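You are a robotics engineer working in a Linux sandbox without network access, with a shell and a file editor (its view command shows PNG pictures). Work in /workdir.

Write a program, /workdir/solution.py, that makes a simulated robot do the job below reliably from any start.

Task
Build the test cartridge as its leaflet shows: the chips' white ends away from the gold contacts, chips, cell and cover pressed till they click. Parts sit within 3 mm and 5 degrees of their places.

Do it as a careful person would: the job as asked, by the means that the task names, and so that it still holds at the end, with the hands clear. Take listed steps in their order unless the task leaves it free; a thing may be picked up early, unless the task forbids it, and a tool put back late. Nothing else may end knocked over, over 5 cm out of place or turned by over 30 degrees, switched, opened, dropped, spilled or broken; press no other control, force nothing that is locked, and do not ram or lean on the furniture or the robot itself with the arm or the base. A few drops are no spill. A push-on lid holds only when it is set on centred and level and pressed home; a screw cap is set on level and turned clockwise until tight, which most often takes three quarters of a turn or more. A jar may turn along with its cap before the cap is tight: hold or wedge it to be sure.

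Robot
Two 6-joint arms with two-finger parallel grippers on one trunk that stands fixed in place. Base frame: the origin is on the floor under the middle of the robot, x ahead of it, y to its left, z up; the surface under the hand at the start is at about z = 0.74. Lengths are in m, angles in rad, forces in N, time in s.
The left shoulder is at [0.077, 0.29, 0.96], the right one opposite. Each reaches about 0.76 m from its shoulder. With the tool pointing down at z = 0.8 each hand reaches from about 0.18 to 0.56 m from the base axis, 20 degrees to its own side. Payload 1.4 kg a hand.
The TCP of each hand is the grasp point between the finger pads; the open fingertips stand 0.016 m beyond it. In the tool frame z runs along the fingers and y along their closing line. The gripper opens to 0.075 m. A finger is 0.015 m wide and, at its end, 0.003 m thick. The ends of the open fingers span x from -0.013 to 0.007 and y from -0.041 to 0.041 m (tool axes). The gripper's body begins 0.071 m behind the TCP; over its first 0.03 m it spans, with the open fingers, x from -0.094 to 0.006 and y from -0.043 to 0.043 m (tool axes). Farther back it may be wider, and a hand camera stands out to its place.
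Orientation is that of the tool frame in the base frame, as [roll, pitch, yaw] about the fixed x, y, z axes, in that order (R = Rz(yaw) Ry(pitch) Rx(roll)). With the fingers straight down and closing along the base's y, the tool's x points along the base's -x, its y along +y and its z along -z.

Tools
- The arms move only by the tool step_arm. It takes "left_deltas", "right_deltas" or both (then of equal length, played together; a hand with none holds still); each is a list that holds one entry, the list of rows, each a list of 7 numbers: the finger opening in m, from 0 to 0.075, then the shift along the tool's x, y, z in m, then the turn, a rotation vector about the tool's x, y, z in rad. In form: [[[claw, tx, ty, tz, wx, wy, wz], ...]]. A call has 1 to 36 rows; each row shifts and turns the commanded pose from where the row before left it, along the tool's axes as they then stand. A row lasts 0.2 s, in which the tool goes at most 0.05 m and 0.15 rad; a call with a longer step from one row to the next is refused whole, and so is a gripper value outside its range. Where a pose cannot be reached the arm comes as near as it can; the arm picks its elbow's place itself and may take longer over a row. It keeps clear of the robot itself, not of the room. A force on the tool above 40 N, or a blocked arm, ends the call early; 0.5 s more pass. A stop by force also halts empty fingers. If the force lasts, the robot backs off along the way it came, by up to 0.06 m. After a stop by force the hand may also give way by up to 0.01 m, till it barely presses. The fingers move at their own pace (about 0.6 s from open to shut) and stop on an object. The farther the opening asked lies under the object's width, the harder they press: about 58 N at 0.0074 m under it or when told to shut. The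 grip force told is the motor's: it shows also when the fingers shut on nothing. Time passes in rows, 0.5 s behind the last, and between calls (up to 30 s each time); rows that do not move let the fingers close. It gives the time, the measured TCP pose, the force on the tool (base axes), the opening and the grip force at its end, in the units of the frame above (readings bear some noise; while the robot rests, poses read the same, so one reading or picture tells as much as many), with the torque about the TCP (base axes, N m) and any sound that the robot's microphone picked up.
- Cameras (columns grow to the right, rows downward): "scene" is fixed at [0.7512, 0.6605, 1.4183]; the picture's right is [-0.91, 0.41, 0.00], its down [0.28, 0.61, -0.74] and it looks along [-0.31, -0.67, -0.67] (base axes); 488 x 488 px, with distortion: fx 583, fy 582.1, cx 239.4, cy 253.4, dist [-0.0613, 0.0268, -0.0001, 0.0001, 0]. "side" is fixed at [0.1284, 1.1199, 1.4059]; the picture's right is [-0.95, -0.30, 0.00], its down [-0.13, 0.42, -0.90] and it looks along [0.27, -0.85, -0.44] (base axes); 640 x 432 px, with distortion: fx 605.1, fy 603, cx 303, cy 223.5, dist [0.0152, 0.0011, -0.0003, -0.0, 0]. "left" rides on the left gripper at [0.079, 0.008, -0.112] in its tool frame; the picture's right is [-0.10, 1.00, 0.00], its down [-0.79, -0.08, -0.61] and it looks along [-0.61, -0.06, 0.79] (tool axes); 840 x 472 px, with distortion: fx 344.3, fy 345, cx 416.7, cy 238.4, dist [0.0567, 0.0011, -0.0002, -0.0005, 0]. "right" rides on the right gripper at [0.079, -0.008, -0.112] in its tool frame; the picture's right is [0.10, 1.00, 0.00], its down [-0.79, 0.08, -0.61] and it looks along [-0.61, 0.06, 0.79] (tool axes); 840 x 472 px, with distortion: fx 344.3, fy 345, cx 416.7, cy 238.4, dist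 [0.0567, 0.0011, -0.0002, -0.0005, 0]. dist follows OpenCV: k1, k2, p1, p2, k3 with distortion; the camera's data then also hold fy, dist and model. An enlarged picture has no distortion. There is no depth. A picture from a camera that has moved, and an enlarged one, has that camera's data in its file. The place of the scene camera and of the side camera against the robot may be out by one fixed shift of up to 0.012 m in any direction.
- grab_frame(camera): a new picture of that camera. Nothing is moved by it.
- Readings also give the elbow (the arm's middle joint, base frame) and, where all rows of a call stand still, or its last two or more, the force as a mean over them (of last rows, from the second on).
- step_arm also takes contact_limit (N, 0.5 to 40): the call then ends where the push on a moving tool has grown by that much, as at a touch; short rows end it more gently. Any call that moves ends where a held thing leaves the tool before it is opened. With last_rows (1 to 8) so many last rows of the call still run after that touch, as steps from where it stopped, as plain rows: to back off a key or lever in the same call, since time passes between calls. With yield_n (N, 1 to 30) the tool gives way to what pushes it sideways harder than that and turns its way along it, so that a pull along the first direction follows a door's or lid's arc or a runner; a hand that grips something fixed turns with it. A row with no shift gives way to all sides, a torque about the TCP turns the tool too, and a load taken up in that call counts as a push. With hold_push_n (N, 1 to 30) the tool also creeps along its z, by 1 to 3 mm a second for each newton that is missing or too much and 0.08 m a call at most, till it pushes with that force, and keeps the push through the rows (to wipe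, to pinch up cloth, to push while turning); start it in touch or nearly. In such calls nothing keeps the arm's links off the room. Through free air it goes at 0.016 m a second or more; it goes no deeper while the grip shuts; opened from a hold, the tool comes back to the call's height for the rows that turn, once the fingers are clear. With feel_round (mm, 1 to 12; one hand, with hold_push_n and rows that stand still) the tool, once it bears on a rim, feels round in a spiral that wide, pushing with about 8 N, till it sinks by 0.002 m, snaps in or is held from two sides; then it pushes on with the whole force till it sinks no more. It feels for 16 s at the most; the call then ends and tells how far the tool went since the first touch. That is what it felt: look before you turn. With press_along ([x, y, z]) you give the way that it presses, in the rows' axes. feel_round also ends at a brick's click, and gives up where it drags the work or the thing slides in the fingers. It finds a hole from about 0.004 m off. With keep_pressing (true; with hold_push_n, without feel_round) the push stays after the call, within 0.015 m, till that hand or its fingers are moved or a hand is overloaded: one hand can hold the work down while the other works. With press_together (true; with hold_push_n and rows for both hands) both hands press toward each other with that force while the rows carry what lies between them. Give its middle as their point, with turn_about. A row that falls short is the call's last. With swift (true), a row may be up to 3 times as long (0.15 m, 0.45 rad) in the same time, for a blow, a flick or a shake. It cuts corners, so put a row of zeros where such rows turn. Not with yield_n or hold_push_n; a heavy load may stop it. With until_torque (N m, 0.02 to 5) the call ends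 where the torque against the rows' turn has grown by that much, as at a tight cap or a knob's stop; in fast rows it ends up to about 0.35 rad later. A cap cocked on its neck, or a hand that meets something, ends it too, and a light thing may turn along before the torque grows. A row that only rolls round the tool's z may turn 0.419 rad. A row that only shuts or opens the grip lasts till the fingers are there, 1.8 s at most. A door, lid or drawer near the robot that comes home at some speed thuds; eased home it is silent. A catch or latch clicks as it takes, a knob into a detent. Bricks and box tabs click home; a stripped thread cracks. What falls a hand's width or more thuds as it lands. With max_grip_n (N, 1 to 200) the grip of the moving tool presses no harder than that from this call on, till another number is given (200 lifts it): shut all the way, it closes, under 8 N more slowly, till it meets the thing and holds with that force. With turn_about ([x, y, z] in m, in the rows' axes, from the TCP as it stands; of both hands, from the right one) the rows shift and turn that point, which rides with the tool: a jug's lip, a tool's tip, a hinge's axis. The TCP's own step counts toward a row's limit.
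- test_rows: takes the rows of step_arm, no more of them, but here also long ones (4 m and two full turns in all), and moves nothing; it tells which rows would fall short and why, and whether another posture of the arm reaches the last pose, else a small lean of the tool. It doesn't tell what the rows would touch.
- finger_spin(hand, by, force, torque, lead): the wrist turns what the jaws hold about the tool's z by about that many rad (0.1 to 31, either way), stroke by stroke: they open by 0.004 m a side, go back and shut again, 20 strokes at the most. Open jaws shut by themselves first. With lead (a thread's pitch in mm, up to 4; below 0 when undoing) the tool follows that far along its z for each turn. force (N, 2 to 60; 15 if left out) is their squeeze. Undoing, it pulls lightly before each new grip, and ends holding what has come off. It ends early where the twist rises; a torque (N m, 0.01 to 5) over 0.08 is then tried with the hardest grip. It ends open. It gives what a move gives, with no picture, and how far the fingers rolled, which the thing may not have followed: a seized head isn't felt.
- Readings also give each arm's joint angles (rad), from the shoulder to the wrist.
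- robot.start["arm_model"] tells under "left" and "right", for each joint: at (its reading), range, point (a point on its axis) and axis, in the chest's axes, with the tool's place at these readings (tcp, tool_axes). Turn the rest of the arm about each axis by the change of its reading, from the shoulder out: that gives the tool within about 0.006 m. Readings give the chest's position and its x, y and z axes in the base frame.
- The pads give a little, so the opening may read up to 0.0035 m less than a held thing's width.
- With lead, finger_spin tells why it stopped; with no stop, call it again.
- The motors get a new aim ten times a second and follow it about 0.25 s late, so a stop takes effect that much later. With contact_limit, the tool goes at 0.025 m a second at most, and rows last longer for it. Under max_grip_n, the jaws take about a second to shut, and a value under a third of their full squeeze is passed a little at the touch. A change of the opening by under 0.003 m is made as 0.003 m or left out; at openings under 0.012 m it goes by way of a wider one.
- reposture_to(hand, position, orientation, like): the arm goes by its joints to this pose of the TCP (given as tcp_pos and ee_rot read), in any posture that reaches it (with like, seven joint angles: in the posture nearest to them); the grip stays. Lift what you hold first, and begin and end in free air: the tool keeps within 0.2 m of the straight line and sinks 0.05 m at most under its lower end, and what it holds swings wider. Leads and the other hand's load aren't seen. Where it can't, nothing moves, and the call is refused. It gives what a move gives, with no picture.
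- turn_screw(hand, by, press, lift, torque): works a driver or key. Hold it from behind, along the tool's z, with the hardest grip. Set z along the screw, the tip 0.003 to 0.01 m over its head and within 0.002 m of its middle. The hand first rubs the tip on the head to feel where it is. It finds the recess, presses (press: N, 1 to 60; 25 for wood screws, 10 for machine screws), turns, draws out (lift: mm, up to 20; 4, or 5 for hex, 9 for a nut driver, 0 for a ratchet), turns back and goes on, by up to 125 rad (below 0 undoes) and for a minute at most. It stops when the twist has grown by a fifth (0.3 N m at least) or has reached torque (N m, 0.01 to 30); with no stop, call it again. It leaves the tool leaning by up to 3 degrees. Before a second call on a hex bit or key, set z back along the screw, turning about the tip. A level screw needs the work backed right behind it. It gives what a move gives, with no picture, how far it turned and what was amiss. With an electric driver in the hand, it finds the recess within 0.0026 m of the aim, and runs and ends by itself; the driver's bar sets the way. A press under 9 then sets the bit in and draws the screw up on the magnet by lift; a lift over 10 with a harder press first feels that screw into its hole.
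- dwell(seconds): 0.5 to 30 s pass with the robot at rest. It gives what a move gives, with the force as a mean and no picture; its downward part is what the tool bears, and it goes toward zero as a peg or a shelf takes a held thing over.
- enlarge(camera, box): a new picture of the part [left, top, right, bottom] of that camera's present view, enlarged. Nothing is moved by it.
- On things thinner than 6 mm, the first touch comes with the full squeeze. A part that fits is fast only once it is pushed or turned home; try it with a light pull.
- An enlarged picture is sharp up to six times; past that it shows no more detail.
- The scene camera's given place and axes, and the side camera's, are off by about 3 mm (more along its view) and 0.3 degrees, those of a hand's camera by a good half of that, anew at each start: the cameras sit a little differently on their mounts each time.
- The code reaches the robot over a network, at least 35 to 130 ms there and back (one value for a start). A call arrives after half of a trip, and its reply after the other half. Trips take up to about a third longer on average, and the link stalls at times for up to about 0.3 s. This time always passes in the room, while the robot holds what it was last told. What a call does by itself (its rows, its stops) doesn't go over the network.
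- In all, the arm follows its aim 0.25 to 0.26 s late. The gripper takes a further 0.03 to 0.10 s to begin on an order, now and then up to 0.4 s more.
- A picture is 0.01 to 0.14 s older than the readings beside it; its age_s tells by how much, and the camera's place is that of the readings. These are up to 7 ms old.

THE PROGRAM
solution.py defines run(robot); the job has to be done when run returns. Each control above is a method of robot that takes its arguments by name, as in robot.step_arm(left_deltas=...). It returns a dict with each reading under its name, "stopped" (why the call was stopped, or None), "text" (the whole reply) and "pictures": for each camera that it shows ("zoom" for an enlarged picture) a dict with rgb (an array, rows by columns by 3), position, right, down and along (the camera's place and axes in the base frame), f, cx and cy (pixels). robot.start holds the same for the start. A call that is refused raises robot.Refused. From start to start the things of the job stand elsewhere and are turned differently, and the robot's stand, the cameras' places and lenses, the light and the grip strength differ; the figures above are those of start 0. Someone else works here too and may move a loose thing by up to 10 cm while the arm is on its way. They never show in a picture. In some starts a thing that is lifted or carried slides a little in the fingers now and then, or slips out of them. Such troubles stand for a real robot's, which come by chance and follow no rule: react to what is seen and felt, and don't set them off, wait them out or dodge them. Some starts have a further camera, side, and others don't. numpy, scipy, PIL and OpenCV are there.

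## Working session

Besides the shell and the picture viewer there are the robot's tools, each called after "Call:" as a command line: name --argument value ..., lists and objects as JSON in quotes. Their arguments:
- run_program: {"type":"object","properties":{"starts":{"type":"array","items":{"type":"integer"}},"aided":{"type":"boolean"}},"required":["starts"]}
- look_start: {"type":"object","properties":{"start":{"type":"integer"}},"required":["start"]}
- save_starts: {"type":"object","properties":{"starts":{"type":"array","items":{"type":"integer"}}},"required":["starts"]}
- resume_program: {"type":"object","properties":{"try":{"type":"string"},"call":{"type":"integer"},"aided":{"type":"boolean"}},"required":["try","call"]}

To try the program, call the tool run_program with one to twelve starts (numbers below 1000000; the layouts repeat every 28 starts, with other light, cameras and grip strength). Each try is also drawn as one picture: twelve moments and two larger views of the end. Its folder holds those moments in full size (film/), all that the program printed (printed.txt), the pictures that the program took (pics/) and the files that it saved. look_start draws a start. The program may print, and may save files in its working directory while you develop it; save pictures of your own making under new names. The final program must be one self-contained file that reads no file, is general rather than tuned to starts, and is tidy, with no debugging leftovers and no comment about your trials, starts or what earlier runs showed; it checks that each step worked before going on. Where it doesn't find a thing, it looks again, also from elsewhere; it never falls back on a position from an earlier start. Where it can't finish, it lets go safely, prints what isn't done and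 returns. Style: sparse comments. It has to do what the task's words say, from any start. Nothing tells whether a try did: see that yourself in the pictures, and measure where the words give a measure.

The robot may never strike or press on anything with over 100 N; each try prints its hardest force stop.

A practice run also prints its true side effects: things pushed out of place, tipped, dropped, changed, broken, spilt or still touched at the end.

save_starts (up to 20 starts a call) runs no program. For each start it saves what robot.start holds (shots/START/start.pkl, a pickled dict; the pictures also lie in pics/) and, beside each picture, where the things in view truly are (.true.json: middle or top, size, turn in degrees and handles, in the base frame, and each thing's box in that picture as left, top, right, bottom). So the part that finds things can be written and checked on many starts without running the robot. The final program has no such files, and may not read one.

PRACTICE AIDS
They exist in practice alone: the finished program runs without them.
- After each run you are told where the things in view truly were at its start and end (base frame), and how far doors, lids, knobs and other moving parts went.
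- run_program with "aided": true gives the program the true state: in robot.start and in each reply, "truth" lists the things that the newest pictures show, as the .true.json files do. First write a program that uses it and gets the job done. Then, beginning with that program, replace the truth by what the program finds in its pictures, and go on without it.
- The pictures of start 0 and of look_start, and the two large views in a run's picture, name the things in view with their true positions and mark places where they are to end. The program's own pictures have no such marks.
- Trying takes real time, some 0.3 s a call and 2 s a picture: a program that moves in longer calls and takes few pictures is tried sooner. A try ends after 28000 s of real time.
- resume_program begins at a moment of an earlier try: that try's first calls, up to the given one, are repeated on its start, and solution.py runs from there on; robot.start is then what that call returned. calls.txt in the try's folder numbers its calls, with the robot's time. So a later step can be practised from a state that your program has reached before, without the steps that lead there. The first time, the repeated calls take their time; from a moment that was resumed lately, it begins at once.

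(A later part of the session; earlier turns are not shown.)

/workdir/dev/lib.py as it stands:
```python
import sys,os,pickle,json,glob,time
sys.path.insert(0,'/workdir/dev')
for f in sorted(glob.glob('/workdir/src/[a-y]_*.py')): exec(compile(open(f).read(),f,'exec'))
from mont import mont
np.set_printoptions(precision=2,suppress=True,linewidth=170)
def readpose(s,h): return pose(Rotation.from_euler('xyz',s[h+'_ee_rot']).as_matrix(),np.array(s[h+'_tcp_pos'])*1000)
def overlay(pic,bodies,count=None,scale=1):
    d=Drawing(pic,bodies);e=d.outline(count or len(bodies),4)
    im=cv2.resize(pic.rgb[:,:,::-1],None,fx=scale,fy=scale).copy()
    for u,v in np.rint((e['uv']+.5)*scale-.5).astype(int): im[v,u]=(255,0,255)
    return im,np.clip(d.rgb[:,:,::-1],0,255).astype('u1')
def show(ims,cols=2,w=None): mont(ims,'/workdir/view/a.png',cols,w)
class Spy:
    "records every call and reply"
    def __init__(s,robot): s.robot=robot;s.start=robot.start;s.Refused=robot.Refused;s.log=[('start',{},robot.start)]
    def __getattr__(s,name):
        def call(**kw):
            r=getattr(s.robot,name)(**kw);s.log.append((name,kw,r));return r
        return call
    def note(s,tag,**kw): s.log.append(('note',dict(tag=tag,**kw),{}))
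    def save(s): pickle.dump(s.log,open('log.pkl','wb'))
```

```bash
cd /workdir && cat src/e_scene.py src/f_plan.py
```

```text
# ---------------------------------------------------------------- finding things

def slopes(rgb):
    """Colour gradients, evened out so that faint and strong edges count nearly alike."""
    image = cv2.GaussianBlur(rgb.astype("f4"), (0, 0), 1.1)
    g = np.dstack([cv2.Sobel(image, -1, 1, 0), cv2.Sobel(image, -1, 0, 1)]) / 8
    g /= np.sqrt((g ** 2).sum(2, keepdims=True) + 36)
    return g[..., :3].copy(), g[..., 3:].copy()


def likely_poses(pic, kinds, spot, tier):
    """The kinds and poses, lying about spot, whose drawings are most like the picture."""
    uv = pic.project(spot + [0, 0, kinds[0].middle[2]])
    radius = kinds[0].radius * pic.fx / norm(spot - pic.T[:3, 3])
    scale = min(1, 26 / radius)
    window = pic.cut(uv - 2.2 * radius, uv + 2.2 * radius, scale)
    stamp = pic.cut(uv - 1.25 * radius, uv + 1.25 * radius, 2 * scale)
    if not window or not stamp or stamp.w // 2 > window.w or stamp.h // 2 > window.h:
        return []
    seen, ground = slopes(window.rgb), np.median(window.rgb.reshape(-1, 3), 0)
    found = []
    for kind in kinds:
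        for (roll, pitch), yaw in itertools.product(kind.rests[tier], range(0, 360, 15)):
            T = turn(z=yaw) @ turn(y=pitch) @ turn(x=roll) @ shift(*-kind.middle)
            rise = -apply(T, kind.corners)[:, 2].min()
            middle = pic.on_level(uv, spot[2] + rise)
            drawing = Drawing(stamp, [(kind.shape, shift(*middle) @ T)])
            rgb = np.where(drawing.ids[..., None] < 0, ground, drawing.rgb)
            model = slopes(cv2.resize(rgb, (stamp.w // 2, stamp.h // 2), interpolation=cv2.INTER_AREA))
            match = sum(cv2.matchTemplate(a, b, cv2.TM_CCORR) for a, b in zip(seen, model))
            _, best, _, corner = cv2.minMaxLoc(match)
            place = window.on_level(corner + (stamp.project(middle) - 0.5) / 2, middle[2])
            found.append((best / np.sqrt(1 + np.square(model).sum()), kind, shift(*place) @ T))
    return [f[1:] for f in sorted(found, key=lambda f: -f[0])]


def hidden_by_hands(drawing, border):
    hidden = np.append(drawing.weight == 0, False)[drawing.ids].astype(np.uint8)
    return cv2.dilate(hidden, np.ones((2 * border + 1,) * 2)) > 0


def strangeness(pic, bodies):
    """For each pixel, 0 to 1: how unlike it is to what the known bodies should show there."""
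    drawing = Drawing(pic, bodies)
    seen, model = (np.log(cv2.GaussianBlur(rgb.astype("f4"), (0, 0), 0.8) + 25)
                   for rgb in (pic.rgb, drawing.rgb))
    hidden = hidden_by_hands(drawing, 9)
    off = seen - model
    off[hidden] = np.median(off[~hidden], 0)
    usual = cv2.medianBlur((off * 80 + 128).clip(0, 255).astype(np.uint8), 75)
    amount = np.abs(off - (usual - 128.0) / 80).max(2).astype("f4")
    return cv2.erode((amount - 0.12) / 0.3, np.ones((2, 2))).clip(0, 1) * ~hidden


def explains(pic, body, others):
    """Whether the picture's colours are more like the body's than like those behind it."""
    without, drawing = Drawing(pic, others), Drawing(pic, [body] + others)
    mine, seen = drawing.owners() == 0, np.log(pic.rgb + 25.0)
    rest = ~mine & ~hidden_by_hands(without, 9)
    if mine.sum() < 100 or rest.sum() < 100:
        return False
    seen -= np.median((seen - np.log(without.rgb + 25))[rest], 0)
    there, absent = (np.abs(seen - np.log(d.rgb + 25))[mine].max(1).mean() for d in (drawing, without))
    return there < 0.9 * absent + 0.03


def mat_pose(pic, level):
    """Roughly where the kit's blue mat lies."""
    cell = 4
    x, y = np.meshgrid(np.arange(150, 900, cell), np.arange(-700, 700, cell), indexing="ij")
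    P = np.stack([x, y, np.full(x.shape, level)], -1)
    uv = pic.project(P).astype("f4")
    r, g, b = np.moveaxis(cv2.remap(pic.rgb, uv[..., 0], uv[..., 1], cv2.INTER_LINEAR) + 1.0, -1, 0)
    votes = np.where((b > 1.2 * r) & (g > 1.15 * r) & (b < 1.7 * g), 1, -0.3 * pic.shows(P)).astype("f4")
    u, v = np.meshgrid(*[np.arange(-300, 301, cell)] * 2, indexing="ij")
    found = []
    for yaw in range(-90, 90, 3):
        along = apply(turn(z=-yaw), np.stack([u, v, 0 * u], -1))
        mat = (np.abs(along[..., :2]) <= [100, 280]).all(-1).astype("f4")
        _, best, _, (j, i) = cv2.minMaxLoc(cv2.filter2D(votes, -1, mat, borderType=cv2.BORDER_CONSTANT))
        found.append((best, x[i, j], y[i, j], yaw))
    _, x, y, yaw = max(found)
    return shift(x, y, level) @ turn(z=yaw)


class Part:
    """A part that has been found. While an arm holds it, held is its pose in that tool."""

    def __init__(self, kind, T):
        self.kind, self.lying, self.built = kind, T, False
        self.arm = self.held = None

    @property
    def T(self):
        return self.arm.T @ self.held if self.arm else self.lying

    def put(self, T, arm=None):
        self.lying, self.arm, self.held = T, arm, arm and inv(arm.T) @ T

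    def seen(self, T, pic):
        """Seen by the other hand, it tells where the holding hand is rather than how it is held."""
        if self.arm and self.arm.hand != pic.camera:
            self.arm.T = T @ inv(self.held)
        else:
            self.put(T, self.arm)

    def middle(self):
        return apply(self.T, self.kind.middle)

    def around(self, margin):
        return apply(self.T, lattice(self.kind.bounds + np.tile([-margin, margin], 3), 1000))


class Scene:
    """What is known of the bench. Its frame is the base's, as near as the kit's pose tells it."""

    TABLE_HEIGHT = 740

    def __init__(self, link):
        self.link, self.kit, self.parts = link, None, []
        self.arms = {hand: Arm(link, hand) for hand in HANDS}

    def part(self, kind):
        return next((p for p in self.parts if p.kind is kind), None)

    def seat(self, kind):
        if kind is UNREAD_CHIP:
            kind = next(k for k in BIG_CHIPS if not self.part(k))
        return (self.part(kind.on).T if kind.on else self.kit) @ kind.seat

    def missing(self, kinds):
        absent = [kind for kind in kinds if not self.part(kind)]
        unread = [p for p in self.parts if p.kind is UNREAD_CHIP]
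        if len(unread) >= len(set(absent) & set(BIG_CHIPS)):
            return [kind for kind in absent if kind not in BIG_CHIPS]
        return absent

    def bodies(self, but=None, built=None):
        """Shapes and poses: all of them, those that stand fast (built), or the others."""
        fast = [(KIT, self.kit)] + [(p.kind.shape, p.T) for p in self.parts if p.built and p is not but]
        rest = [(p.kind.shape, p.T) for p in self.parts if not p.built and p is not but]
        for arm in self.arms.values():
            rest += finger_bodies(arm.T, arm.width()) + [(PALM, arm.T)]
        return {True: fast, False: rest, None: fast + rest}[built]

    def solids(self, but=None):
        return sum((solids_at(p.T, p.kind.boxes) for p in self.parts if p is not but and not p.arm),
                   solids_at(self.kit, KIT_BOXES))

    def ground(self, P):
        """The height of the mat or the table under P."""
        on_mat = (np.abs(apply(inv(self.kit), P)[..., :2]) < [100, 280]).all(-1)
        return self.kit[2, 3] + np.where(on_mat, 0, TABLE)

    def find_kit(self, pic):
        level = self.TABLE_HEIGHT - TABLE
        eye, rough = pic.T[:3, 3], mat_pose(pic, level)
        parts = [(KIT, np.eye(4)), (SHELL.shape, SHELL.seat)]
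        fit = max((fit_pose([pic], parts, rough @ turn(z=yaw), variance(15, 12, 1.5, 3), [],
                            (25, 12, 6, 3, 2)) for yaw in (0, 180)), key=lambda f: f.score)
        if fit.sure(0.35, 60):
            kit = shift(*fit.T[:2, 3], level) @ turn(z=heading(fit.T))
            slant = apply(kit @ inv(fit.T), eye) - eye
            self.kit = shift(*-slant[:2]) @ kit

    def look(self, arm, focus=None, at_work=False):
        """A picture from the arm's camera. What stands fast in it tells where the arm truly is.

        at_work leaves the kit out of that, since the cartridge has a little play in its jig.
        """
        T, cov = arm.T, 4 * arm.doubt()
        fast, rest = self.bodies(built=True), self.bodies(built=False)
        if at_work and len(fast) > 2:
            rest.append(fast.pop(0))
        pic = arm.camera.shoot(T @ arm.mount, focus)
        doubt = np.sqrt(np.trace(cov[:3, :3])) + 2 * np.sqrt(np.trace(cov[3:, 3:]))
        radii = [r for r in (40, 20, 8, 4) if r < 1.5 * doubt] + [2, 1] + [0.5] * (focus is not None)
        fit = fit_pose([pic], [(shape, inv(T) @ at) for shape, at in fast], T, cov, rest, radii)
        if fit.sure(0.4):
            arm.seen_at(T @ inv(fit.T) @ T, fit.cov)
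            for other in self.arms.values():
                if not other.error.sightings:
                    other.drift = arm.drift
        pic.T, pic.anchored = arm.T @ arm.mount, fit.sure(0.4)
        return pic

    def fit(self, kind, T, pic, spread, turning, but=None):
        radii = [r for r in (12, 6, 3) if r <= 2.5 * spread] + [1.5, 0.8, 0.5]
        middle = shift(*kind.middle)
        fit = fit_pose([pic], [(kind.shape, inv(middle))], T @ middle,
                       variance(spread, spread, turning, turning), self.bodies(but), radii)
        fit.T = fit.T @ inv(middle)
        return fit

    def find(self, part, pic, spread, turning):
        """Corrects a part's pose by a picture; tells whether the part is there."""
        fit = self.fit(part.kind, part.T, pic, spread, turning, part)
        if fit.sure():
            part.seen(fit.T, pic)
        return fit.sure()

    def read_chip(self, part, pic, spread, turning):
        """As find, but trying each label that the chip may have, both ways round."""
        kinds = [kind for kind in BIG_CHIPS if self.part(kind) in (None, part)]
        fit, kind, yaw = max(((self.fit(kind, part.T @ turn(z=yaw), pic, spread, turning, part), kind, yaw)
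                              for kind in kinds for yaw in (0, 180)), key=lambda f: f[0].score)
        if fit.sure():
            part.kind = kind
            part.put(part.T @ turn(z=yaw), part.arm)
            part.seen(fit.T, pic)
        return fit.sure()

    def search(self, arm, kinds, patience):
        """Looks for the missing ones among kinds in what the arm's camera sees."""
        wide = self.look(arm)
        for kind in self.missing(kinds):
            for home in kind.homes:
                part = Part(kind, self.kit @ home)
                if self.in_sight(wide, part.around(0)) > 0.3:
                    if self.find(part, self.enlarged(arm, part.around(10)), 2, 3):
                        self.add(part)
        for group in ([COVER], [BOARD], [SHELL], BIG_CHIPS, [LOGIC_CHIP], [CELL]):
            failed, first = [], group[0]
            if any(self.in_sight(wide, Part(first, self.kit @ T).around(0)) < 0.3 for T in first.homes):
                continue
            while len(failed) < patience:
                wanted = [kind for kind in self.missing(kinds) if kind in group]
                spot = self.strange_spot(wide, first.radius, failed) if wanted else None
                if spot is None:
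                    break
                zoom = self.enlarged(arm, spot + lattice((-1, 1, -1, 1, 0, 0), 2) * 2.3 * first.radius)
                if not self.identify(zoom, wanted + [UNREAD_CHIP] * (group is BIG_CHIPS), spot):
                    failed.append(spot)

    def add(self, part):
        self.parts.append(part)
        if part.kind is SHELL and norm(gap(part.T, self.seat(SHELL))) < 3.5:
            part.put(self.seat(SHELL))
            part.built = True

    def enlarged(self, arm, focus):
        return arm.camera.shoot(arm.T @ arm.mount, focus)

    def in_sight(self, pic, P):
        """The share of the points that the picture shows."""
        u, v = pic.project(P[pic.shows(P, 5)]).astype(int).T
        return (~hidden_by_hands(Drawing(pic, self.bodies()), 4)[v, u]).sum() / len(P)

    def strange_spot(self, pic, radius, failed):
        """The place within reach that looks most like an unknown thing of that size."""
        uv = np.stack(np.meshgrid(np.arange(pic.w), np.arange(pic.h)), -1)
        P = pic.on_level(uv, self.kit[2, 3])
        x, y = P[..., 0], np.abs(P[..., 1])
        within = (x > 220) & (y < 540) & (np.hypot(x - 60, y - 300) < 700)
        x, y, _ = np.moveaxis(apply(inv(self.kit), P), -1, 0)
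        lettering = (np.abs(x + 91) < 6) & (np.abs(y) < 48)
        strange = strangeness(pic, self.bodies()) * (within & ~lettering)
        strange *= np.clip(1 - (x - LEAFLET_FOOT) / 40, 0, 1)
        for spot in failed:
            strange *= np.linalg.norm(P - spot, axis=-1) > radius + 12
        size = radius * pic.fx / norm(P[pic.h // 4, pic.w // 2] - pic.T[:3, 3])
        _, most, _, peak = cv2.minMaxLoc(cv2.GaussianBlur(strange.astype("f4"), (0, 0), 0.45 * size))
        if most < 0.04:
            return None
        level = self.ground(P[peak[::-1]])
        return pic.on_level(peak, level + 5) - [0, 0, 5]

    def identify(self, pic, kinds, spot):
        best, its_kind = Fit(None), None
        for tier in (0, 1):
            for kind, T in likely_poses(pic, kinds, spot, tier)[:5]:
                fit = self.fit(kind, T, pic, 5, 12)
                corners = apply(fit.T, kind.corners)
                grounded = -6 < corners[:, 2].min() - self.ground(corners).min() < 30
                if grounded and fit.sure(0.58) and fit.score > best.score:
                    if explains(pic, (kind.shape, fit.T), self.bodies()):
                        best, its_kind = fit, kind
            if best.score > 0.75:
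                break
        if its_kind:
            if its_kind in BIG_CHIPS and not label_in_sight(best.T, pic):
                its_kind = UNREAD_CHIP
            self.add(Part(its_kind, best.T))
        return its_kind is not None


def label_in_sight(T, pic):
    way = pic.T[:3, 3] - T[:3, 3]
    return T[:3, 2] @ way > 0.15 * norm(way)


# ---------------------------------------------------------------- choosing grips and places

def shortfall(value, wanted):
    return np.maximum(wanted - value, 0)


def cheapest(costs, count):
    order = np.argsort(costs)[:count]
    return order[np.isfinite(costs[order])]


def crowding(room):
    return np.where(room > -3, 0.25 * shortfall(room, 4) + 3 * shortfall(room, 1.5), np.inf)


def viewpoint(spot, distance):
    """The hand and the tool pose that show a spot best, well clear of the fingers."""
    back = shift(*-(EYE + distance * np.array([-0.37, 0, 0.93])))
    options = [(8 * shortfall(ease(hand, T), 0.3) + abs(lean - 5) / 30 + abs(yaw) / 60
                + 0.01 * shortfall(side * T[1, 3], 50) + 0.05 * shortfall(T[0, 3], 250), hand, T)
               for hand, side in HANDS.items() for yaw in range(-45, 46, 15)
               for lean in range(-15, 36, 5) for T in [tool_pose(spot, yaw, lean) @ back]]
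    return min(options, key=lambda option: option[0])[1:]


class Planner:
    SPARE_TO_TAKE, SPARE_TO_LEAVE = 10, 5.5  # how much wider than the part the fingers open
    REGRIP, HANDOVER = 3, 6

    def __init__(self, scene):
        self.scene = scene

    def reach_cost(self, hand, tools):
        """How awkward it is for a hand to work from above at tool poses; infinite if it can't."""
        arm = self.scene.arms[hand]
        room = np.minimum(arm.ease(tools), arm.ease(shift(z=25) @ tools))
        down, view = -tools[..., 2, 2], tools[..., 2, :3] @ EYE / norm(EYE)
        cost = 10 * shortfall(room, 0.25) + 2 * (1 - down) + 6 * shortfall(view, 0.55)
        return np.where((room > 0.01) & (down > 0.62), cost, np.inf)

    def work_cost(self, hand, tools, widths, spare, solids, own=()):
        """reach_cost, plus a cost for coming near things with the fingers open or shut."""
        cost = self.reach_cost(hand, tools)
        ok = np.flatnonzero(np.isfinite(cost))
        wide, shut = (hand_points(tools[ok], widths[ok] + extra) for extra in (spare, 0))
        room = np.minimum(clearance(wide, solids), clearance(shut, solids))
        room = np.minimum(room, 2 * clearance(wide, own))
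        P = apply(inv(self.scene.kit), wide)
        near_leaflet = (P[..., 0] - LEAFLET_FOOT - 0.5 * (P[..., 2] - TABLE)).max(-1)
        cost[ok] += crowding(room) + 0.12 * np.maximum(near_leaflet, 0)
        return cost

    def grip_cost(self, hand, part, T, spare, grips=None):
        """The cost of holding the part at T: with each grip of its kind, or as it is held now."""
        kind = part.kind
        grips, widths = grips or (kind.grips, kind.widths)
        return self.work_cost(hand, T @ grips, widths, spare, self.scene.solids(part),
                              solids_at(T, kind.boxes))

    def seat_cost(self, hand, part, grips=None):
        T = self.scene.seat(part.kind) @ shift(z=part.kind.proud)
        return self.grip_cost(hand, part, T, self.SPARE_TO_LEAVE, grips)

    @staticmethod
    def present_grip(part):
        return inv(part.held)[None], np.array([part.arm.width() + 1])

    def free_places(self, part, rest=np.eye(4)):
        """Poses in which the part would lie on the mat or the table with room all round."""
        kit, kind = self.scene.kit, part.kind
        places = np.array([kit @ shift(x, y) @ turn(z=yaw) for x in range(-215, 70, 35)
                           for y in range(-245, 246, 35) for yaw in range(0, 360, 15)])
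        x0, x1, y0, y1 = kind.bounds[:4] + [-17, 17, -17, 17]
        P = np.swapaxes(places[:, :3, :3] @ lattice((x0, x1, y0, y1, 2, 13), 13).T + places[:, :3, 3:], 1, 2)
        ground = self.scene.ground(P)
        places[:, 2, 3] = ground[:, 0]
        P[..., 2] += ground - kit[2, 3]
        ok = (np.ptp(ground, axis=1) == 0) & (P[..., 0].min(1) > 250)
        ok &= apply(inv(kit), P)[..., 0].max(1) < LEAFLET_FOOT
        places = places[ok][clearance(P[ok], self.scene.solids(part)) > 0]
        return places @ shift(z=-apply(rest, kind.corners)[:, 2].min()) @ rest

    def on_flat(self, hand, places, grips, widths):
        """For each place and grip: the cost of holding the part there on bare ground."""
        room = 2.5 * hand_points(grips, widths)[..., 2].min(-1)
        return self.reach_cost(hand, places[:, None] @ grips) + crowding(room)

    def onward(self, part, places, at_seat):
        """For each place: the cost of taking the part from there to its seat."""
        kind, best = part.kind, np.full(len(places), np.inf)
        for hand in HANDS:
            k = cheapest(at_seat[hand] + kind.costs, 40)
            costs = self.on_flat(hand, places, kind.grips[k], kind.widths[k])
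            best = np.minimum(best, (costs + at_seat[hand][k] + kind.costs[k]).min(1, initial=np.inf))
        return best

    def pick(self, part):
        """For each hand, the cost of each grip on the part as it lies, with all that follows."""
        kind = part.kind
        at_seat = {hand: self.seat_cost(hand, part) for hand in HANDS}
        here = {hand: self.grip_cost(hand, part, part.T, self.SPARE_TO_TAKE) + kind.costs
                for hand in HANDS}
        from_below = kind.grips[:, 2, 2] > -0.3
        total = {hand: here[hand] + np.where(from_below, self.HANDOVER, at_seat[hand]) for hand in HANDS}
        if min(total[hand].min() for hand in HANDS) > self.REGRIP:
            places = self.free_places(part)
            onward = self.onward(part, places, at_seat)
            for hand in HANDS:
                k = cheapest(here[hand], 80)
                costs = self.on_flat(hand, places, kind.grips[k], kind.widths[k]) + onward[:, None]
                total[hand][k] = np.minimum(total[hand][k],
                                            here[hand][k] + self.REGRIP + costs.min(0, initial=np.inf))
        return total

    def place_to_lay(self, part, rest=None):
        """Where to lay the held part, upright for a better grip or else in a given rest; the cost."""
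        hand, grip = part.arm.hand, self.present_grip(part)
        places = self.free_places(part, np.eye(4) if rest is None else rest)
        costs = self.reach_cost(hand, places @ grip[0][0])
        costs += np.linalg.norm(places[:, :2, 3] - part.T[:2, 3], axis=1) / 400
        if rest is None:
            costs += self.onward(part, places, {h: self.seat_cost(h, part) for h in HANDS})
        options = [(costs[k] - self.reach_cost(hand, places[k] @ grip[0][0])
                    + self.grip_cost(hand, part, places[k], self.SPARE_TO_LEAVE, grip)[0], places[k])
                   for k in cheapest(costs, 15)]
        return min(options, key=lambda option: option[0], default=(np.inf, None))

    def press(self, part, last):
        """The hand, pose and opening at which both fingertips bear on the seated part.

        The wrist is soft, so the push runs along the line from it to the fingertips.
        """
        kind = part.kind
        top = self.scene.seat(kind) @ shift(z=kind.top)
        tools, widths = map(np.array, zip(*[(top @ turn(z=yaw + flip) @ tip, width) for yaw, width in kind.presses
                                            for flip in (0, 180) for tip in TIPS]))
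        askew = tools[:, :2, :] @ WRIST - top[:2, 3]
        tools[:, :2, 3] += 0.04 * askew
        change = np.linalg.norm(tools[:, :3, :3] - last.T[:3, :3], axis=(1, 2))
        costs = {hand: self.work_cost(hand, tools, widths, 0, self.scene.solids(part))
                 + (np.linalg.norm(askew, axis=1) / 35) ** 2
                 + (0.4 * change if hand == last.hand else 1.5) for hand in HANDS}
        hand = min(costs, key=lambda h: costs[h].min())
        return hand, tools[costs[hand].argmin()], widths[costs[hand].argmin()]

    def taking_grips(self, part, taker):
        """For each grip: the cost for the other hand to take the held part so and go on with it."""
        kind, (giving, width) = part.kind, self.present_grip(part)
        costs = kind.costs + np.minimum(self.seat_cost(taker, part), 2 * self.REGRIP)
        facing = kind.grips[:, :3, 2] @ giving[0, :3, 2] < -0.4
        costs[~facing | (kind.grips[:, 2, 2] > -0.8)] = np.inf
        giver = cKDTree(hand_points(giving[0], width[0]))
        for k in np.flatnonzero(np.isfinite(costs)):
            P = hand_points(kind.grips[k], kind.widths[k] + np.array([0, self.SPARE_TO_TAKE]))
            room = giver.query(P.reshape(-1, 3), distance_upper_bound=20)[0].min()
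            costs[k] += crowding(min(room, 20) - 4.5) + crowding(2 * clearance(P[1], solids_at(np.eye(4), kind.boxes)))
        return costs

    def posture_cost(self, hand, tools, middles):
        """How awkward tool poses are for a hand that meets the other one at middles."""
        arm = self.scene.arms[hand]
        room = np.minimum(arm.ease(tools), arm.ease(tools @ shift(z=-70)))
        wrist = tools[..., :3, :] @ WRIST
        ok = (room > 0.12) & (HANDS[hand] * (wrist - middles)[..., 1] > 70)
        cost = np.where(ok, 8 * shortfall(room, 0.35), np.inf)
        P = hand_points(tools[ok], np.full(ok.sum(), 50))[:, ::3]
        cost[ok] += np.where((P[..., 2].min(1) > self.scene.kit[2, 3] + 38) & (P[..., 0].min(1) > 200),
                             0, np.inf)
        return cost

    def meeting(self, part, taker):
        """A pose for the held part in the air, and the grip with which the other hand takes it."""
        kind, level = part.kind, self.scene.kit[2, 3]
        grip_costs = self.taking_grips(part, taker)
        turns = np.array([pose(R) for R in Rotation.random(2500, random_state=0).as_matrix()])
        poses = np.concatenate([shift(x, y, level + z) @ turns @ shift(*-kind.middle)
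                                for x in (320, 370) for y in (-50, 0, 50) for z in (60, 85, 110)])
        middles = poses[:, :3, :] @ np.r_[kind.middle, 1]
        costs = self.posture_cost(part.arm.hand, poses @ inv(part.held), middles) + middles[:, 2] / 50
        costs += 0.3 * np.linalg.norm(poses[:, :3, :3] - part.T[:3, :3], axis=(1, 2))
        near = np.flatnonzero(np.isfinite(costs))
        options = [(np.inf, None, None)]
        for k in cheapest(grip_costs, 25):
            total = costs[near] + self.posture_cost(taker, poses[near] @ kind.grips[k], middles[near])
            options += [(total[i] + grip_costs[k], poses[near[i]], k) for i in cheapest(total, 1)]
        return min(options, key=lambda option: option[0])[1:]
```

```bash
cd /workdir && cat src/b_vision.py && cat dev/dbg.py && cat dev/ed.py dev/off.py last.sh
```

```text
# ---------------------------------------------------------------- polygon models

def ring(x, y, r, z, n=12, start=0):
    a = start * DEG + np.arange(n) * 2 * np.pi / n
    return np.c_[x + r * np.cos(a), y + r * np.sin(a), np.full(n, z)]


def rect(x0, x1, y0, y1, z):
    (x0, x1), (y0, y1) = sorted((x0, x1)), sorted((y0, y1))
    return np.array([[x0, y0, z], [x1, y0, z], [x1, y1, z], [x0, y1, z]], float)


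class Shape:
    """Coloured quads. A quad's weight tells how far its edges are trusted; 0 only hides."""

    METAL = (150, 145, 135)  # mirrors its surroundings, so it may look lighter or darker than them

    def __init__(self):
        self.quads, self.colours, self.weights = [], [], []

    def face(self, P, colour, weight=1.0):
        for k in range(1, len(P) - 1, 2):
            self.quads.append(np.array([P[0], P[k], P[k + 1], P[min(k + 2, len(P) - 1)]], float))
            self.colours.append(colour)
            self.weights.append(weight)

    def walls(self, low, high, colour, weight=0.5):
        for k in range(len(low)):
            self.face([low[k - 1], low[k], high[k], high[k - 1]], colour, weight)

    def loft(self, low, high, colour, weight=0.5):
        self.walls(low, high, colour, weight)
        self.face(high, colour, weight)
        self.face(low[::-1], colour, weight)

    def box(self, x0, x1, y0, y1, z0, z1, colour, weight=0.5):
        self.loft(rect(x0, x1, y0, y1, z0), rect(x0, x1, y0, y1, z1), colour, weight)

    def patch(self, x0, x1, y0, y1, z, colour, weight=1.0):
        self.face(rect(x0, x1, y0, y1, z), colour, weight)

    def done(self):
        self.quads = np.array(self.quads)
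        self.colours = np.array(self.colours, np.float32)
        self.weights = np.array(self.weights, float)
        self.shiny = (self.colours == self.METAL).all(1)
        return self


# ---------------------------------------------------------------- pictures and model fitting

class Picture:
    """A picture without distortion, and its camera's pose T."""

    def __init__(self, rgb, fx, fy, cx, cy, T):
        self.rgb, self.fx, self.fy, self.cx, self.cy, self.T = rgb, fx, fy, cx, cy, T
        self.h, self.w = rgb.shape[:2]
        self.camera, self.anchored = None, False

    @classmethod
    def of(cls, p):
        fx, fy, rgb = p["f"], p.get("fy", p["f"]), np.ascontiguousarray(p["rgb"])
        if p.get("dist") is not None:
            K = np.array([[fx, 0, p["cx"]], [0, fy, p["cy"]], [0, 0, 1]])
            crop = 1 + max(0, p["dist"][0]) * 0.8 * (p["cx"] ** 2 + p["cy"] ** 2) / fx ** 2
            fx, fy = fx * crop, fy * crop
            maps = cv2.initUndistortRectifyMap(K, np.array(p["dist"], float), None,
                                               K * [crop, crop, 1], rgb.shape[1::-1], cv2.CV_32F)
            rgb = cv2.remap(rgb, *maps, cv2.INTER_CUBIC, borderMode=cv2.BORDER_REPLICATE)
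        U, _, V = np.linalg.svd(np.array([p["right"], p["down"], p["along"]], float).T)
        return cls(rgb, fx, fy, p["cx"], p["cy"], pose(U @ V, np.array(p["position"]) * 1000))

    def pixels(self, C):
        z = np.maximum(C[..., 2], 1e-3)
        return np.stack([self.cx + self.fx * C[..., 0] / z, self.cy + self.fy * C[..., 1] / z], -1)

    def project(self, P):
        return self.pixels(apply(inv(self.T), P))

    def shows(self, P, border=0):
        uv = self.project(P)
        return ((uv >= border) & (uv <= [self.w - 1 - border, self.h - 1 - border])).all(-1)

    def rays(self, uv):
        uv = np.asarray(uv, float)
        d = np.stack([(uv[..., 0] - self.cx) / self.fx, (uv[..., 1] - self.cy) / self.fy,
                      np.ones(uv.shape[:-1])], -1)
        return d @ self.T[:3, :3].T

    def on_level(self, uv, z):
        d = self.rays(uv)
        return self.T[:3, 3] + d * ((z - self.T[2, 3]) / np.minimum(d[..., 2], -1e-3))[..., None]

    def cut(self, low, high, scale=1.0):
        """The part between two pixel corners, made smaller by scale; None if there is none."""
        u0, v0 = np.clip(low, 0, [self.w, self.h]).astype(int)
        u1, v1 = np.clip(high, 0, [self.w, self.h]).astype(int)
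        w, h = int((u1 - u0) * scale), int((v1 - v0) * scale)
        if min(w, h) < 12:
            return None
        su, sv = w / (u1 - u0), h / (v1 - v0)
        rgb = cv2.resize(self.rgb[v0:v1, u0:u1], (w, h), interpolation=cv2.INTER_AREA)
        return Picture(rgb, self.fx * su, self.fy * sv, (self.cx - u0 + 0.5) * su - 0.5,
                       (self.cy - v0 + 0.5) * sv - 0.5, self.T)


def spread(counts):
    """For counts [2, 3]: owners [0, 0, 1, 1, 1] and ranks [0, 1, 0, 1, 2]."""
    owner = np.repeat(np.arange(len(counts)), counts)
    return owner, np.arange(len(owner)) - (np.cumsum(counts) - counts)[owner]


class Drawing:
    """What a picture's camera should see of bodies, each a (shape, pose)."""

    BACKDROP = (175, 170, 160)

    def __init__(self, pic, bodies):
        self.pic = pic
        view = inv(pic.T)
        Q = np.concatenate([apply(view @ T, s.quads) for s, T in bodies])
        body, _ = spread(np.array([len(s.quads) for s, _ in bodies]))
        n = np.cross(Q[:, 2] - Q[:, 0], Q[:, 3] - Q[:, 1])
        n /= np.linalg.norm(n, axis=1, keepdims=True) + 1e-12
        far = (n * Q[:, 0]).sum(1)
        uv = pic.pixels(Q)
        behind = (Q[..., 2] < 5).any(1)
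        inside = ((uv.max(1) > 0) & (uv.min(1) < [pic.w, pic.h])).all(1)
        keep = (far < -1e-6) & (Q[..., 2] > 5).any(1) & (inside | behind)
        self.Q, self.body = Q[keep], body[keep]
        self.weight = np.concatenate([s.weights for s, _ in bodies])[keep]
        self.shiny = np.append(np.concatenate([s.shiny for s, _ in bodies])[keep], False)
        light = np.where(self.shiny[:-1], 0.8, 0.66 + 0.34 * np.clip(n[keep] @ pic.T[2, :3], -0.3, 1))
        colours = np.concatenate([s.colours for s, _ in bodies])[keep] * light[:, None]
        self.colours = np.vstack([colours, self.BACKDROP]).astype(np.float32)
        top = np.where(behind, 0, np.ceil(uv[..., 1].min(1)))[keep]
        bottom = np.where(behind, pic.h, np.floor(uv[..., 1].max(1)))[keep]
        self.ids = self.fill(n[keep] / far[keep, None], top, bottom)
        self.rgb = self.colours[self.ids]

    def fill(self, planes, top, bottom):
        pic = self.pic
        top = np.clip(top, 0, pic.h).astype(int)
        bottom = np.clip(bottom, -1, pic.h - 1).astype(int)
        quad, v = spread(np.maximum(bottom - top + 1, 0))
        v = v + top[quad]
        y = (v - pic.cy) / pic.fy
        sides = np.cross(self.Q, np.roll(self.Q, -1, 1))[quad]
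        a, b = sides[..., 0], sides[..., 1] * y[:, None] + sides[..., 2]
        x = -b / np.where(np.abs(a) < 1e-12, 1e-12, a) * pic.fx + pic.cx
        real = np.abs(sides).sum(-1) > 1e-9
        left = np.ceil(np.where(real & (a <= -1e-12), x, 0).max(1).clip(0, pic.w)).astype(int)
        right = np.where(real & (a > -1e-12), x, pic.w).min(1).clip(-1, pic.w - 1)
        row, u = spread(np.maximum(np.floor(right).astype(int) - left + 1, 0))
        plane = planes[quad]
        start = plane[:, 0] * (left - pic.cx) / pic.fx + plane[:, 1] * y + plane[:, 2]
        near = start[row] + (plane[:, 0] / pic.fx)[row] * u
        at = (v * pic.w + left)[row] + u
        nearest = np.zeros(pic.h * pic.w)
        np.maximum.at(nearest, at, near)
        won = near >= nearest[at]
        ids = np.full(pic.h * pic.w, -1)
        ids[at[won]] = quad[row[won]]
        return ids.reshape(pic.h, pic.w)

    def owners(self):
        return np.append(self.body, -1)[self.ids]

    def outline(self, count, step):
        """Points along the visible edges of the first count bodies."""
        pic = self.pic
        quads = np.flatnonzero((self.body < count) & (self.weight > 0.01))
        quad, corner = np.repeat(quads, 4), np.tile(np.arange(4), len(quads))
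        A, B = self.Q[quad, corner], self.Q[quad, (corner + 1) % 4]
        t0, t1 = np.zeros(len(A)), np.ones(len(A))
        for wall in ([pic.fx, 0, pic.cx - 4], [-pic.fx, 0, pic.w - 5 - pic.cx],
                     [0, pic.fy, pic.cy - 4], [0, -pic.fy, pic.h - 5 - pic.cy]):
            a, b = A @ wall, B @ wall
            t = a / np.where(np.abs(a - b) < 1e-9, 1e-9, a - b)
            t0 = np.where(a < 0, np.where(b < 0, 2, np.maximum(t0, t)), t0)
            t1 = np.where(b < 0, np.minimum(t1, t), t1)
        A, B = A + (B - A) * t0[:, None], A + (B - A) * t1[:, None]
        along = pic.pixels(B) - pic.pixels(A)
        length = np.where(t1 > t0, np.linalg.norm(along, axis=1), 0)
        counts = np.where(length > 2.5, np.ceil(np.minimum(length / step, 60)), 0).astype(int)
        edge, k = spread(counts)
        s = (k + 0.5) / counts[edge]
        s = s * A[edge, 2] / (s * A[edge, 2] + (1 - s) * B[edge, 2])
        C = A[edge] + (B - A)[edge] * s[:, None]
        normal = along[edge][:, ::-1] * [-1, 1] / length[edge, None]
        uv = pic.pixels(C)
        inner, outer = (self.ids[tuple(np.rint(uv + d * normal).astype(int).T[::-1])]
                        for d in (-0.9, 0.9))
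        contrast = np.abs(self.colours[inner] - self.colours[outer]).max(1)
        ok = (inner == quad[edge]) & (contrast > 12)
        either_way = (self.shiny[inner] | self.shiny[outer]) & (self.colours[outer].max(1) > 40) \
            & (self.colours[inner].max(1) > 40)
        weight = self.weight[quad[edge]] * np.minimum(1, 0.3 + length[edge] / step) / (1 + either_way)
        return dict(C=C[ok], uv=uv[ok], normal=normal[ok], either_way=either_way[ok], weight=weight[ok])


def profiles(image, uv, normal, reach):
    """The change of colour across edges, from -reach to reach pixels off them."""
    at = (uv[:, None] + normal[:, None] * np.arange(-reach - 1, reach + 2)[:, None]).astype("f4")
    line = cv2.remap(image, at[..., 0], at[..., 1], cv2.INTER_LINEAR,
                     borderMode=cv2.BORDER_REPLICATE)
    return line[:, 2:] - line[:, :-2]


def match_edges(pic, moving, others, reach, step=9):
    """For points on the moving bodies' edges: how like the picture is at each offset."""
    drawing = Drawing(pic, moving + others)
    e = drawing.outline(len(moving), step)
    hiding = np.append(drawing.weight == 0, False)[drawing.ids]
    hiding = cv2.dilate(hiding.astype(np.uint8), np.ones((9, 9)))
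    ok = hiding[tuple(np.rint(e["uv"]).astype(int).T[::-1])] == 0
    e = {k: v[ok] for k, v in e.items()}
    if ok.sum() < 4:
        return None
    window = np.exp(-0.5 * (np.arange(-4, 5) / 2.2) ** 2).astype("f4")
    model = profiles(cv2.GaussianBlur(drawing.rgb, (0, 0), 1.1), e["uv"], e["normal"], 4)
    seen = profiles(cv2.GaussianBlur(pic.rgb.astype("f4"), (0, 0), 0.8), e["uv"], e["normal"],
                    reach + 4)
    slide = np.lib.stride_tricks.sliding_window_view
    strength = np.einsum("nkc,k->n", model ** 2, window)[:, None] + 1e-3
    common = np.einsum("ndck,nkc->nd", slide(seen, 9, 1), model * window[:, None])
    energy = slide((seen ** 2).sum(2), 9, 1) @ window
    common[e["either_way"]] = np.abs(common[e["either_way"]])
    e["like"] = common / np.sqrt(strength * (energy + 0.03 * strength + 150))
    e["P"] = apply(pic.T, e["C"])
    (x, y, z), (nu, nv) = e["C"].T, e["normal"].T * [[pic.fx], [pic.fy]]
    e["pull"] = np.c_[nu / z, nv / z, -(nu * x + nv * y) / z ** 2] @ pic.T[:3, :3].T
    return e


def best_offsets(like, guess, width):
    """The best match near each guessed offset, between pixels, and how good it is."""
    reach = like.shape[1] // 2
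    near = np.exp(-0.5 * ((np.arange(-reach, reach + 1) - guess[:, None]) / width) ** 2)
    peak = np.zeros(like.shape, bool)
    peak[:, 1:-1] = (like[:, 1:-1] >= like[:, :-2]) & (like[:, 1:-1] > like[:, 2:])
    merit = np.where(peak, np.maximum(like, 0) ** 2 * near, 0)
    rows, k = np.arange(len(like)), merit.argmax(1).clip(1, 2 * reach - 1)
    a, b, c = like[rows, k - 1], like[rows, k], like[rows, k + 1]
    offset = k - reach + (0.5 * (a - c) / np.minimum(a - 2 * b + c, -1e-6)).clip(-0.6, 0.6)
    return offset, np.where(merit[rows, k] > 1e-4, b, 0)


class Fit:
    """A pose T found in pictures. score: the share of its edges that are there."""

    def __init__(self, T, score=0.0, points=0, cov=None):
        self.T, self.score, self.points = T, score, points
        self.cov = np.eye(6) * 1e4 if cov is None else cov

    def sure(self, score=0.5, points=25):
        return self.score >= score and self.points >= points


def variance(xy, z, lean, yaw):
    return np.diag(np.array([xy, xy, z, lean, lean, yaw], float) ** 2)


def fit_pose(pics, parts, T, cov, others, radii, prior=None):
    """Moves rigidly joined parts, each (shape, pose in T), till their edges lie on the pictures'.

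    cov is the spread of the pose about prior (T if left out), radii the search width per round.
    """
    prior = T if prior is None else prior
    stiffness, rng = np.linalg.inv(cov), np.random.default_rng(0)
    reach, fit = 12, Fit(T)
    for radius in radii:
        moving = [(s, T @ at) for s, at in parts]
        corners = np.concatenate([apply(at, s.quads.reshape(-1, 3)) for s, at in moving])
        found = []
        for pic in pics:
            C = apply(inv(pic.T), corners)
            size = pic.fx / max(60, norm(T[:3, 3] - pic.T[:3, 3]))
            scale = min(1, (reach - 1) / (radius * size))
            uv, border = pic.pixels(C), (reach + 6) / scale
            if C[:, 2].min() < 5:
                uv = np.array([[0, 0], [pic.w, pic.h]])
            part = pic.cut(uv.min(0) - border, uv.max(0) + border, scale)
            e = part and match_edges(part, moving, others, reach)
            if e:
                found.append(e)
        if not found:
            return Fit(T)
        P, pull, like, weight = (np.concatenate([e[k] for e in found])
                                 for k in ("P", "pull", "like", "weight"))
        J = np.c_[pull, np.cross(P - T[:3, 3], pull) * DEG]
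        to_prior = gap(T, prior)
        d = coarse_step(J, like, weight, stiffness, to_prior, radius, rng)
        for width in (2.0, 1.5, 1.0, 1.0):
            offset, good = best_offsets(like, J @ d, width * 1.5)
            w = weight * (good.clip(0.4, 1) - 0.4) / 0.6 / (1 + ((offset - J @ d) / width) ** 2) ** 2
            trust = 3 * min(1, 150 / max(w.sum(), 1))
            H = trust * (J.T * w) @ J + stiffness
            d = np.linalg.solve(H, trust * (J.T * w) @ offset + stiffness @ to_prior)
        T = nudged(T, d)
        hit = (good.clip(0.4, 0.8) - 0.4) / 0.4 * np.exp(-0.5 * ((offset - J @ d) / 1.5) ** 2)
        fit = Fit(T, (hit * weight).sum() / weight.sum(), int((hit > 0.5).sum()), np.linalg.inv(H))
    return fit


def coarse_step(J, like, weight, stiffness, to_prior, radius, rng):
    """Searches at random for the nudge that puts most edges on a match."""
    pick = rng.permutation(len(J))[:400]
    J, like, weight = J[pick], np.maximum(like[pick], 0) ** 2, weight[pick] / weight[pick].sum()
    reach, rows = like.shape[1] // 2, np.arange(len(J))
    widest = min(reach, 1.5 * radius * np.median(np.linalg.norm(J[:, :3], axis=1)))
    cov = np.linalg.inv(stiffness + (J.T * weight) @ J / (0.35 * widest) ** 2)
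    root = np.linalg.cholesky(cov)
    seeds = np.zeros((1, 6))
    for size, blur in ((1, 1.6), (0.45, 1.1), (0.2, 0.7), (0.1, 0.5)):
        table = np.pad(cv2.GaussianBlur(like, (9, 1), blur), ((0, 0), (1, 1)))
        tries = seeds[rng.integers(len(seeds), size=500)] + size * rng.normal(size=(500, 6)) @ root.T
        tries = np.vstack([seeds, tries])
        k = np.rint(tries @ J.T).clip(-reach - 1, reach + 1).astype(int) + reach + 1
        off = tries - to_prior
        merit = table[rows, k] @ weight - 0.002 * ((off @ stiffness) * off).sum(1)
        seeds = tries[np.argsort(-merit)[:12]]
    return seeds[0]




# ======== development tail: tracing
import time as _time, pickle as _pickle, traceback as _tb
np.set_printoptions(precision=1, suppress=True, linewidth=200)
_S = dict(calls=0, k=0, t0=_time.time(), depth=0, b=None)
def _p(*a): print(f"[{_S['calls']:3d}]" + '  ' * _S['depth'], *a)
def _overlay(pic, bodies):
    d = Drawing(pic, bodies); e = d.outline(len(bodies), 4); im = pic.rgb[:, :, ::-1].copy()
    for u, v in np.rint(e['uv']).astype(int): im[v, u] = (255, 0, 255)
    return im
def _snap(pic, tag, extra=()):
    sc = _S['b'].scene; im = _overlay(pic, sc.bodies() + list(extra))
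    cv2.putText(im, f"{_S['calls']} {tag}", (5, 22), 0, .7, (255, 0, 255), 2)
    _S['k'] += 1; cv2.imwrite(f"o{_S['calls']:03d}_{_S['k'] % 10}.jpg", im)
def _dump(tag, **kw):
    _pickle.dump({k: (dict(v.__dict__) if isinstance(v, Picture) else v) for k, v in kw.items()}, open(f"d{_S['calls']:03d}_{tag}.pkl", 'wb'))
def _state():
    sc = _S['b'].scene
    return dict(kit=sc.kit, parts=[(p.kind.name, p.T, p.built, p.arm and p.arm.hand) for p in sc.parts], arms={h: (a.T, a.width()) for h, a in sc.arms.items()})
def _wrap(cls, name):
    def deco(f):
        old = getattr(cls, name)
        setattr(cls, name, lambda self, *a, **k: f(old, self, *a, **k))
    return deco
def _desc(T): return f"{T[:3,3]} yaw {heading(T) if T[2,2]>0 else np.arctan2(-T[0,1],T[1,1])/DEG:.0f} tilt {tilt(T):.0f}"
@_wrap(Link, 'call')
def _(old, self, control, **kw):
    t = _time.time(); r = old(self, control, **kw); _S['calls'] += 1; _S[control] = _S.get(control, 0) + _time.time() - t
    for l in r['text'].split('\n'):
        if l.startswith('heard'): _p('***', l)
    if r.get('stopped'): _p('STOP', r['stopped'][:90])
    return r
@_wrap(Builder, '__init__')
def _(old, self, robot): _S['b'] = self; old(self, robot)
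@_wrap(Arm, 'calibrate')
def _(old, self):
    m = self.mount; old(self); _p('mount', self.hand, self.mount[:3, 3] - m[:3, 3])
@_wrap(Scene, 'find_kit')
def _(old, self, pic):
    old(self, pic); _p('kit', None if self.kit is None else _desc(self.kit) + ' %.1f' % heading(self.kit))
_fit = fit_pose
def fit_pose(*a, **k):
    _S['fit'] = _fit(*a, **k); return _S['fit']
@_wrap(Scene, 'look')
def _(old, self, arm, focus=None, at_work=False):
    T = arm.T; pic = old(self, arm, focus, at_work); f = _S['fit']; d = gap(T, arm.T); _S['look'] = f; _S['pic'] = pic
    if focus is None and (not f.sure(.6) or norm(d[:3]) > 5) or f.points > 25 and not f.sure(.5) or norm(d[:3]) > 4 and focus is not None:
        _p('look', arm.hand, 'wide' if focus is None else 'zoom', d, '%.2f' % f.score, f.points); _snap(pic, 'look')
    return pic
@_wrap(Scene, 'find')
def _(old, self, part, pic, spread, turning):
    T = part.T; st = _state(); ok = old(self, part, pic, spread, turning); f = _S['fit']; _S['find'] = f
    if not f.sure(.62) or norm(gap(T, f.T)[:3]) > 4 or norm(gap(T, f.T)[3:]) > 6:
        _p('find', part.kind.name, ok, gap(T, f.T), '%.2f' % f.score, f.points); _snap(pic, 'find', [(part.kind.shape, part.T)])
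        if not f.sure(.62): _dump('find', pic=pic, state=st, name=part.kind.name, T=T, spread=spread, turning=turning)
    return ok
@_wrap(Scene, 'read_chip')
def _(old, self, part, pic, spread, turning):
    T, k = part.T, part.kind; ok = old(self, part, pic, spread, turning)
    if not ok or k is not part.kind or norm(gap(T, part.T)) > 5: _p('read', ok, k.name, '->', part.kind.name, gap(T, part.T)); _snap(pic, 'read')
    return ok
@_wrap(Scene, 'identify')
def _(old, self, pic, kinds, spot):
    t = _time.time(); st = _state(); ok = old(self, pic, kinds, spot)
    _p('identify', kinds[0].name, spot, ok, '(%.1fs)' % (_time.time() - t)); _snap(pic, 'identify')
    if _DUMP: _dump('ident', pic=pic, state=st, kinds=[k.name for k in kinds], spot=spot)
    return ok
@_wrap(Scene, 'add')
def _(old, self, part): old(self, part); _p('FOUND', part.kind.name, _desc(part.T))
@_wrap(Scene, 'search')
def _(old, self, arm, kinds, patience):
    _p('search', arm.hand, _desc(arm.T)); old(self, arm, kinds, patience); _snap(_S['pic'], 'searched')
    if _DUMP: _dump('wide', pic=_S['pic'], state=_state())
@_wrap(Builder, 'home')
def _(old, self, arm, now, target, marks, back, tolerance, observe):
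    log = []
    def obs():
        observe(); log.append(gap(target(), now()))
    try: return old(self, arm, now, target, marks, back, tolerance, obs)
    finally:
        _p('home', len(log), ' '.join(str(g[:3]) for g in log[:-1]), log[-1] if log else '', 'look %.2f' % _S['look'].score); _snap(_S['pic'], 'home')
@_wrap(Builder, 'entered')
def _(old, self, part):
    ok = old(self, part); m = np.array(self.misfit(part))
    if m[0] < 8 and not np.array_equal(m, _S.get('m')): _p('misfit', m, gap(self.scene.seat(part.kind), part.T), ok); _snap(_S['pic'], 'misfit')
    _S['m'] = m
    return ok
@_wrap(Builder, 'close_on')
def _(old, self, arm, part, grip, back):
    G = part.kind.grips[grip]; _p('close', arm.hand, 'w', part.kind.widths[grip], _desc(part.T @ G))
    try: old(self, arm, part, grip, back)
    finally: _p('gripped %.1f' % arm.width(), gap(part.T @ G, arm.T)); _snap(_S['pic'], 'gripped')
_KINDS = {k.name: k for k in sum(STEPS, []) + [UNREAD_CHIP]}
def _save():
    b = _S['b']; sc = b.scene
    if not _S.get('start'): _S['start'] = 1; _pickle.dump(b.link.robot.start if not _S.get('resumed') else _S['resumed'], open('start.pkl', 'wb'))
    _pickle.dump(dict(kit=sc.kit, parked=[a.hand for a in b.parked], readings={k: v for k, v in b.link.readings.items() if k != 'pictures'},
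        parts=[(p.kind.name, p.lying, p.built, p.arm and p.arm.hand, p.held) for p in sc.parts],
        arms={h: dict(T=a.T, aim=a.aim, claw=a.claw, mount=a.mount, drift=a.drift, err=dict(a.error.__dict__)) for h, a in sc.arms.items()}), open(f"s{_S['calls']:03d}.pkl", 'wb'))
def _restore(robot, folder, call):
    class R:
        start = _pickle.load(open(f'/workdir/runs/{folder}/start.pkl', 'rb'))
        def __getattr__(s, n): return getattr(robot, n)
    _S['resumed'] = R.start; b = Builder(R()); st = _pickle.load(open(f'/workdir/runs/{folder}/s{call:03d}.pkl', 'rb')); sc = b.scene
    b.link.readings.update(st['readings']); sc.kit = st['kit']; b.parked = {b.arms[h] for h in st['parked']}; _S['calls'] = call
    for h, d in st['arms'].items():
        a = b.arms[h]; a.error.__dict__.update(d.pop('err')); a.__dict__.update(d)
    for name, T, built, h, held in st['parts']:
        p = Part(_KINDS[name], T); p.built, p.arm, p.held = built, h and b.arms[h], held; sc.parts.append(p)
    return b
def _trace(name):
    @_wrap(Builder, name)
    def _(old, self, *a, **k):
        _save(); part = a[0] if a and isinstance(a[0], Part) else None
        _p(name.upper(), *([part.kind.name, _desc(part.T)] if part else []), 't=%.0f real=%.0f' % (self.link.readings['time_s'], _time.time() - _S['t0'])); _S['depth'] += 1
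        try: return old(self, *a, **k)
        finally:
            _S['depth'] -= 1
            if name == 'press': _p('pressed', np.array(self.misfit(part))); _snap(_S['pic'], 'pressed')
for _n in ('pick', 'lay_down', 'hand_over', 'insert', 'press', 'recover', 'set_aside'): _trace(_n)
_DUMP = False
_run = run
def run(robot):
    try: _run(robot)
    finally: _p('real %.0f' % (_time.time() - _S['t0']), {k: round(_S.get(k, 0)) for k in ('step_arm', 'enlarge', 'grab_frame')}, 'cpu %.0f' % _time.process_time())
def sub(p,*pairs):
    p='/workdir/'+p;s=open(p).read()
    for a,b in zip(pairs[::2],pairs[1::2]):
        assert s.count(a)==1,(s.count(a),a)
        s=s.replace(a,b)
    open(p,'w').write(s)
"offline: a Builder restored from a saved state"
from lib import *
exec(open('/workdir/dev/dbg.py').read().split('_DUMP = False')[0].split('@_wrap(Link')[0])
src=open('/workdir/dev/dbg.py').read()
exec(src[src.index('_KINDS ='):src.index('def _trace')])
def desc(G):
    lean=np.arcsin(np.clip(G[2,0],-1,1))/DEG
    return 'yaw%4d lean%4d'%(np.arctan2(-G[0,1],G[1,1])/DEG,-lean)
def restore(folder,call): return _restore(None,folder,call)
np.set_printoptions(precision=2,suppress=True,linewidth=170)
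def load(path):
    d=pickle.load(open(path,'rb'));p=Picture.__new__(Picture);p.__dict__.update(d['pic']);d['pic']=p;return d
def others_of(st,but=None):
    B=[(KIT,st['kit'])]+[(_KINDS[n].shape,T) for n,T,b,h in st['parts'] if n!=but]
    for T,w in st['arms'].values(): B+=finger_bodies(T,w)+[(PALM,T)]
    return B
def refit(d,shape=None,T=None,spread=2,turning=4):
    k=_KINDS[d['name']];m=shift(*k.middle);T=d['T'] if T is None else T
    f=fit_pose([d['pic']],[(shape or k.shape,inv(m))],T@m,variance(spread,spread,turning,turning),others_of(d['state'],d['name']),[r for r in (12,6,3) if r<=2.5*spread]+[1.5,.8,.5]);f.T=f.T@inv(m);return f
#!/bin/bash
# last.sh [start]: newest run folder
ls -d /workdir/runs/*_start${1:-*} | tail -1
```

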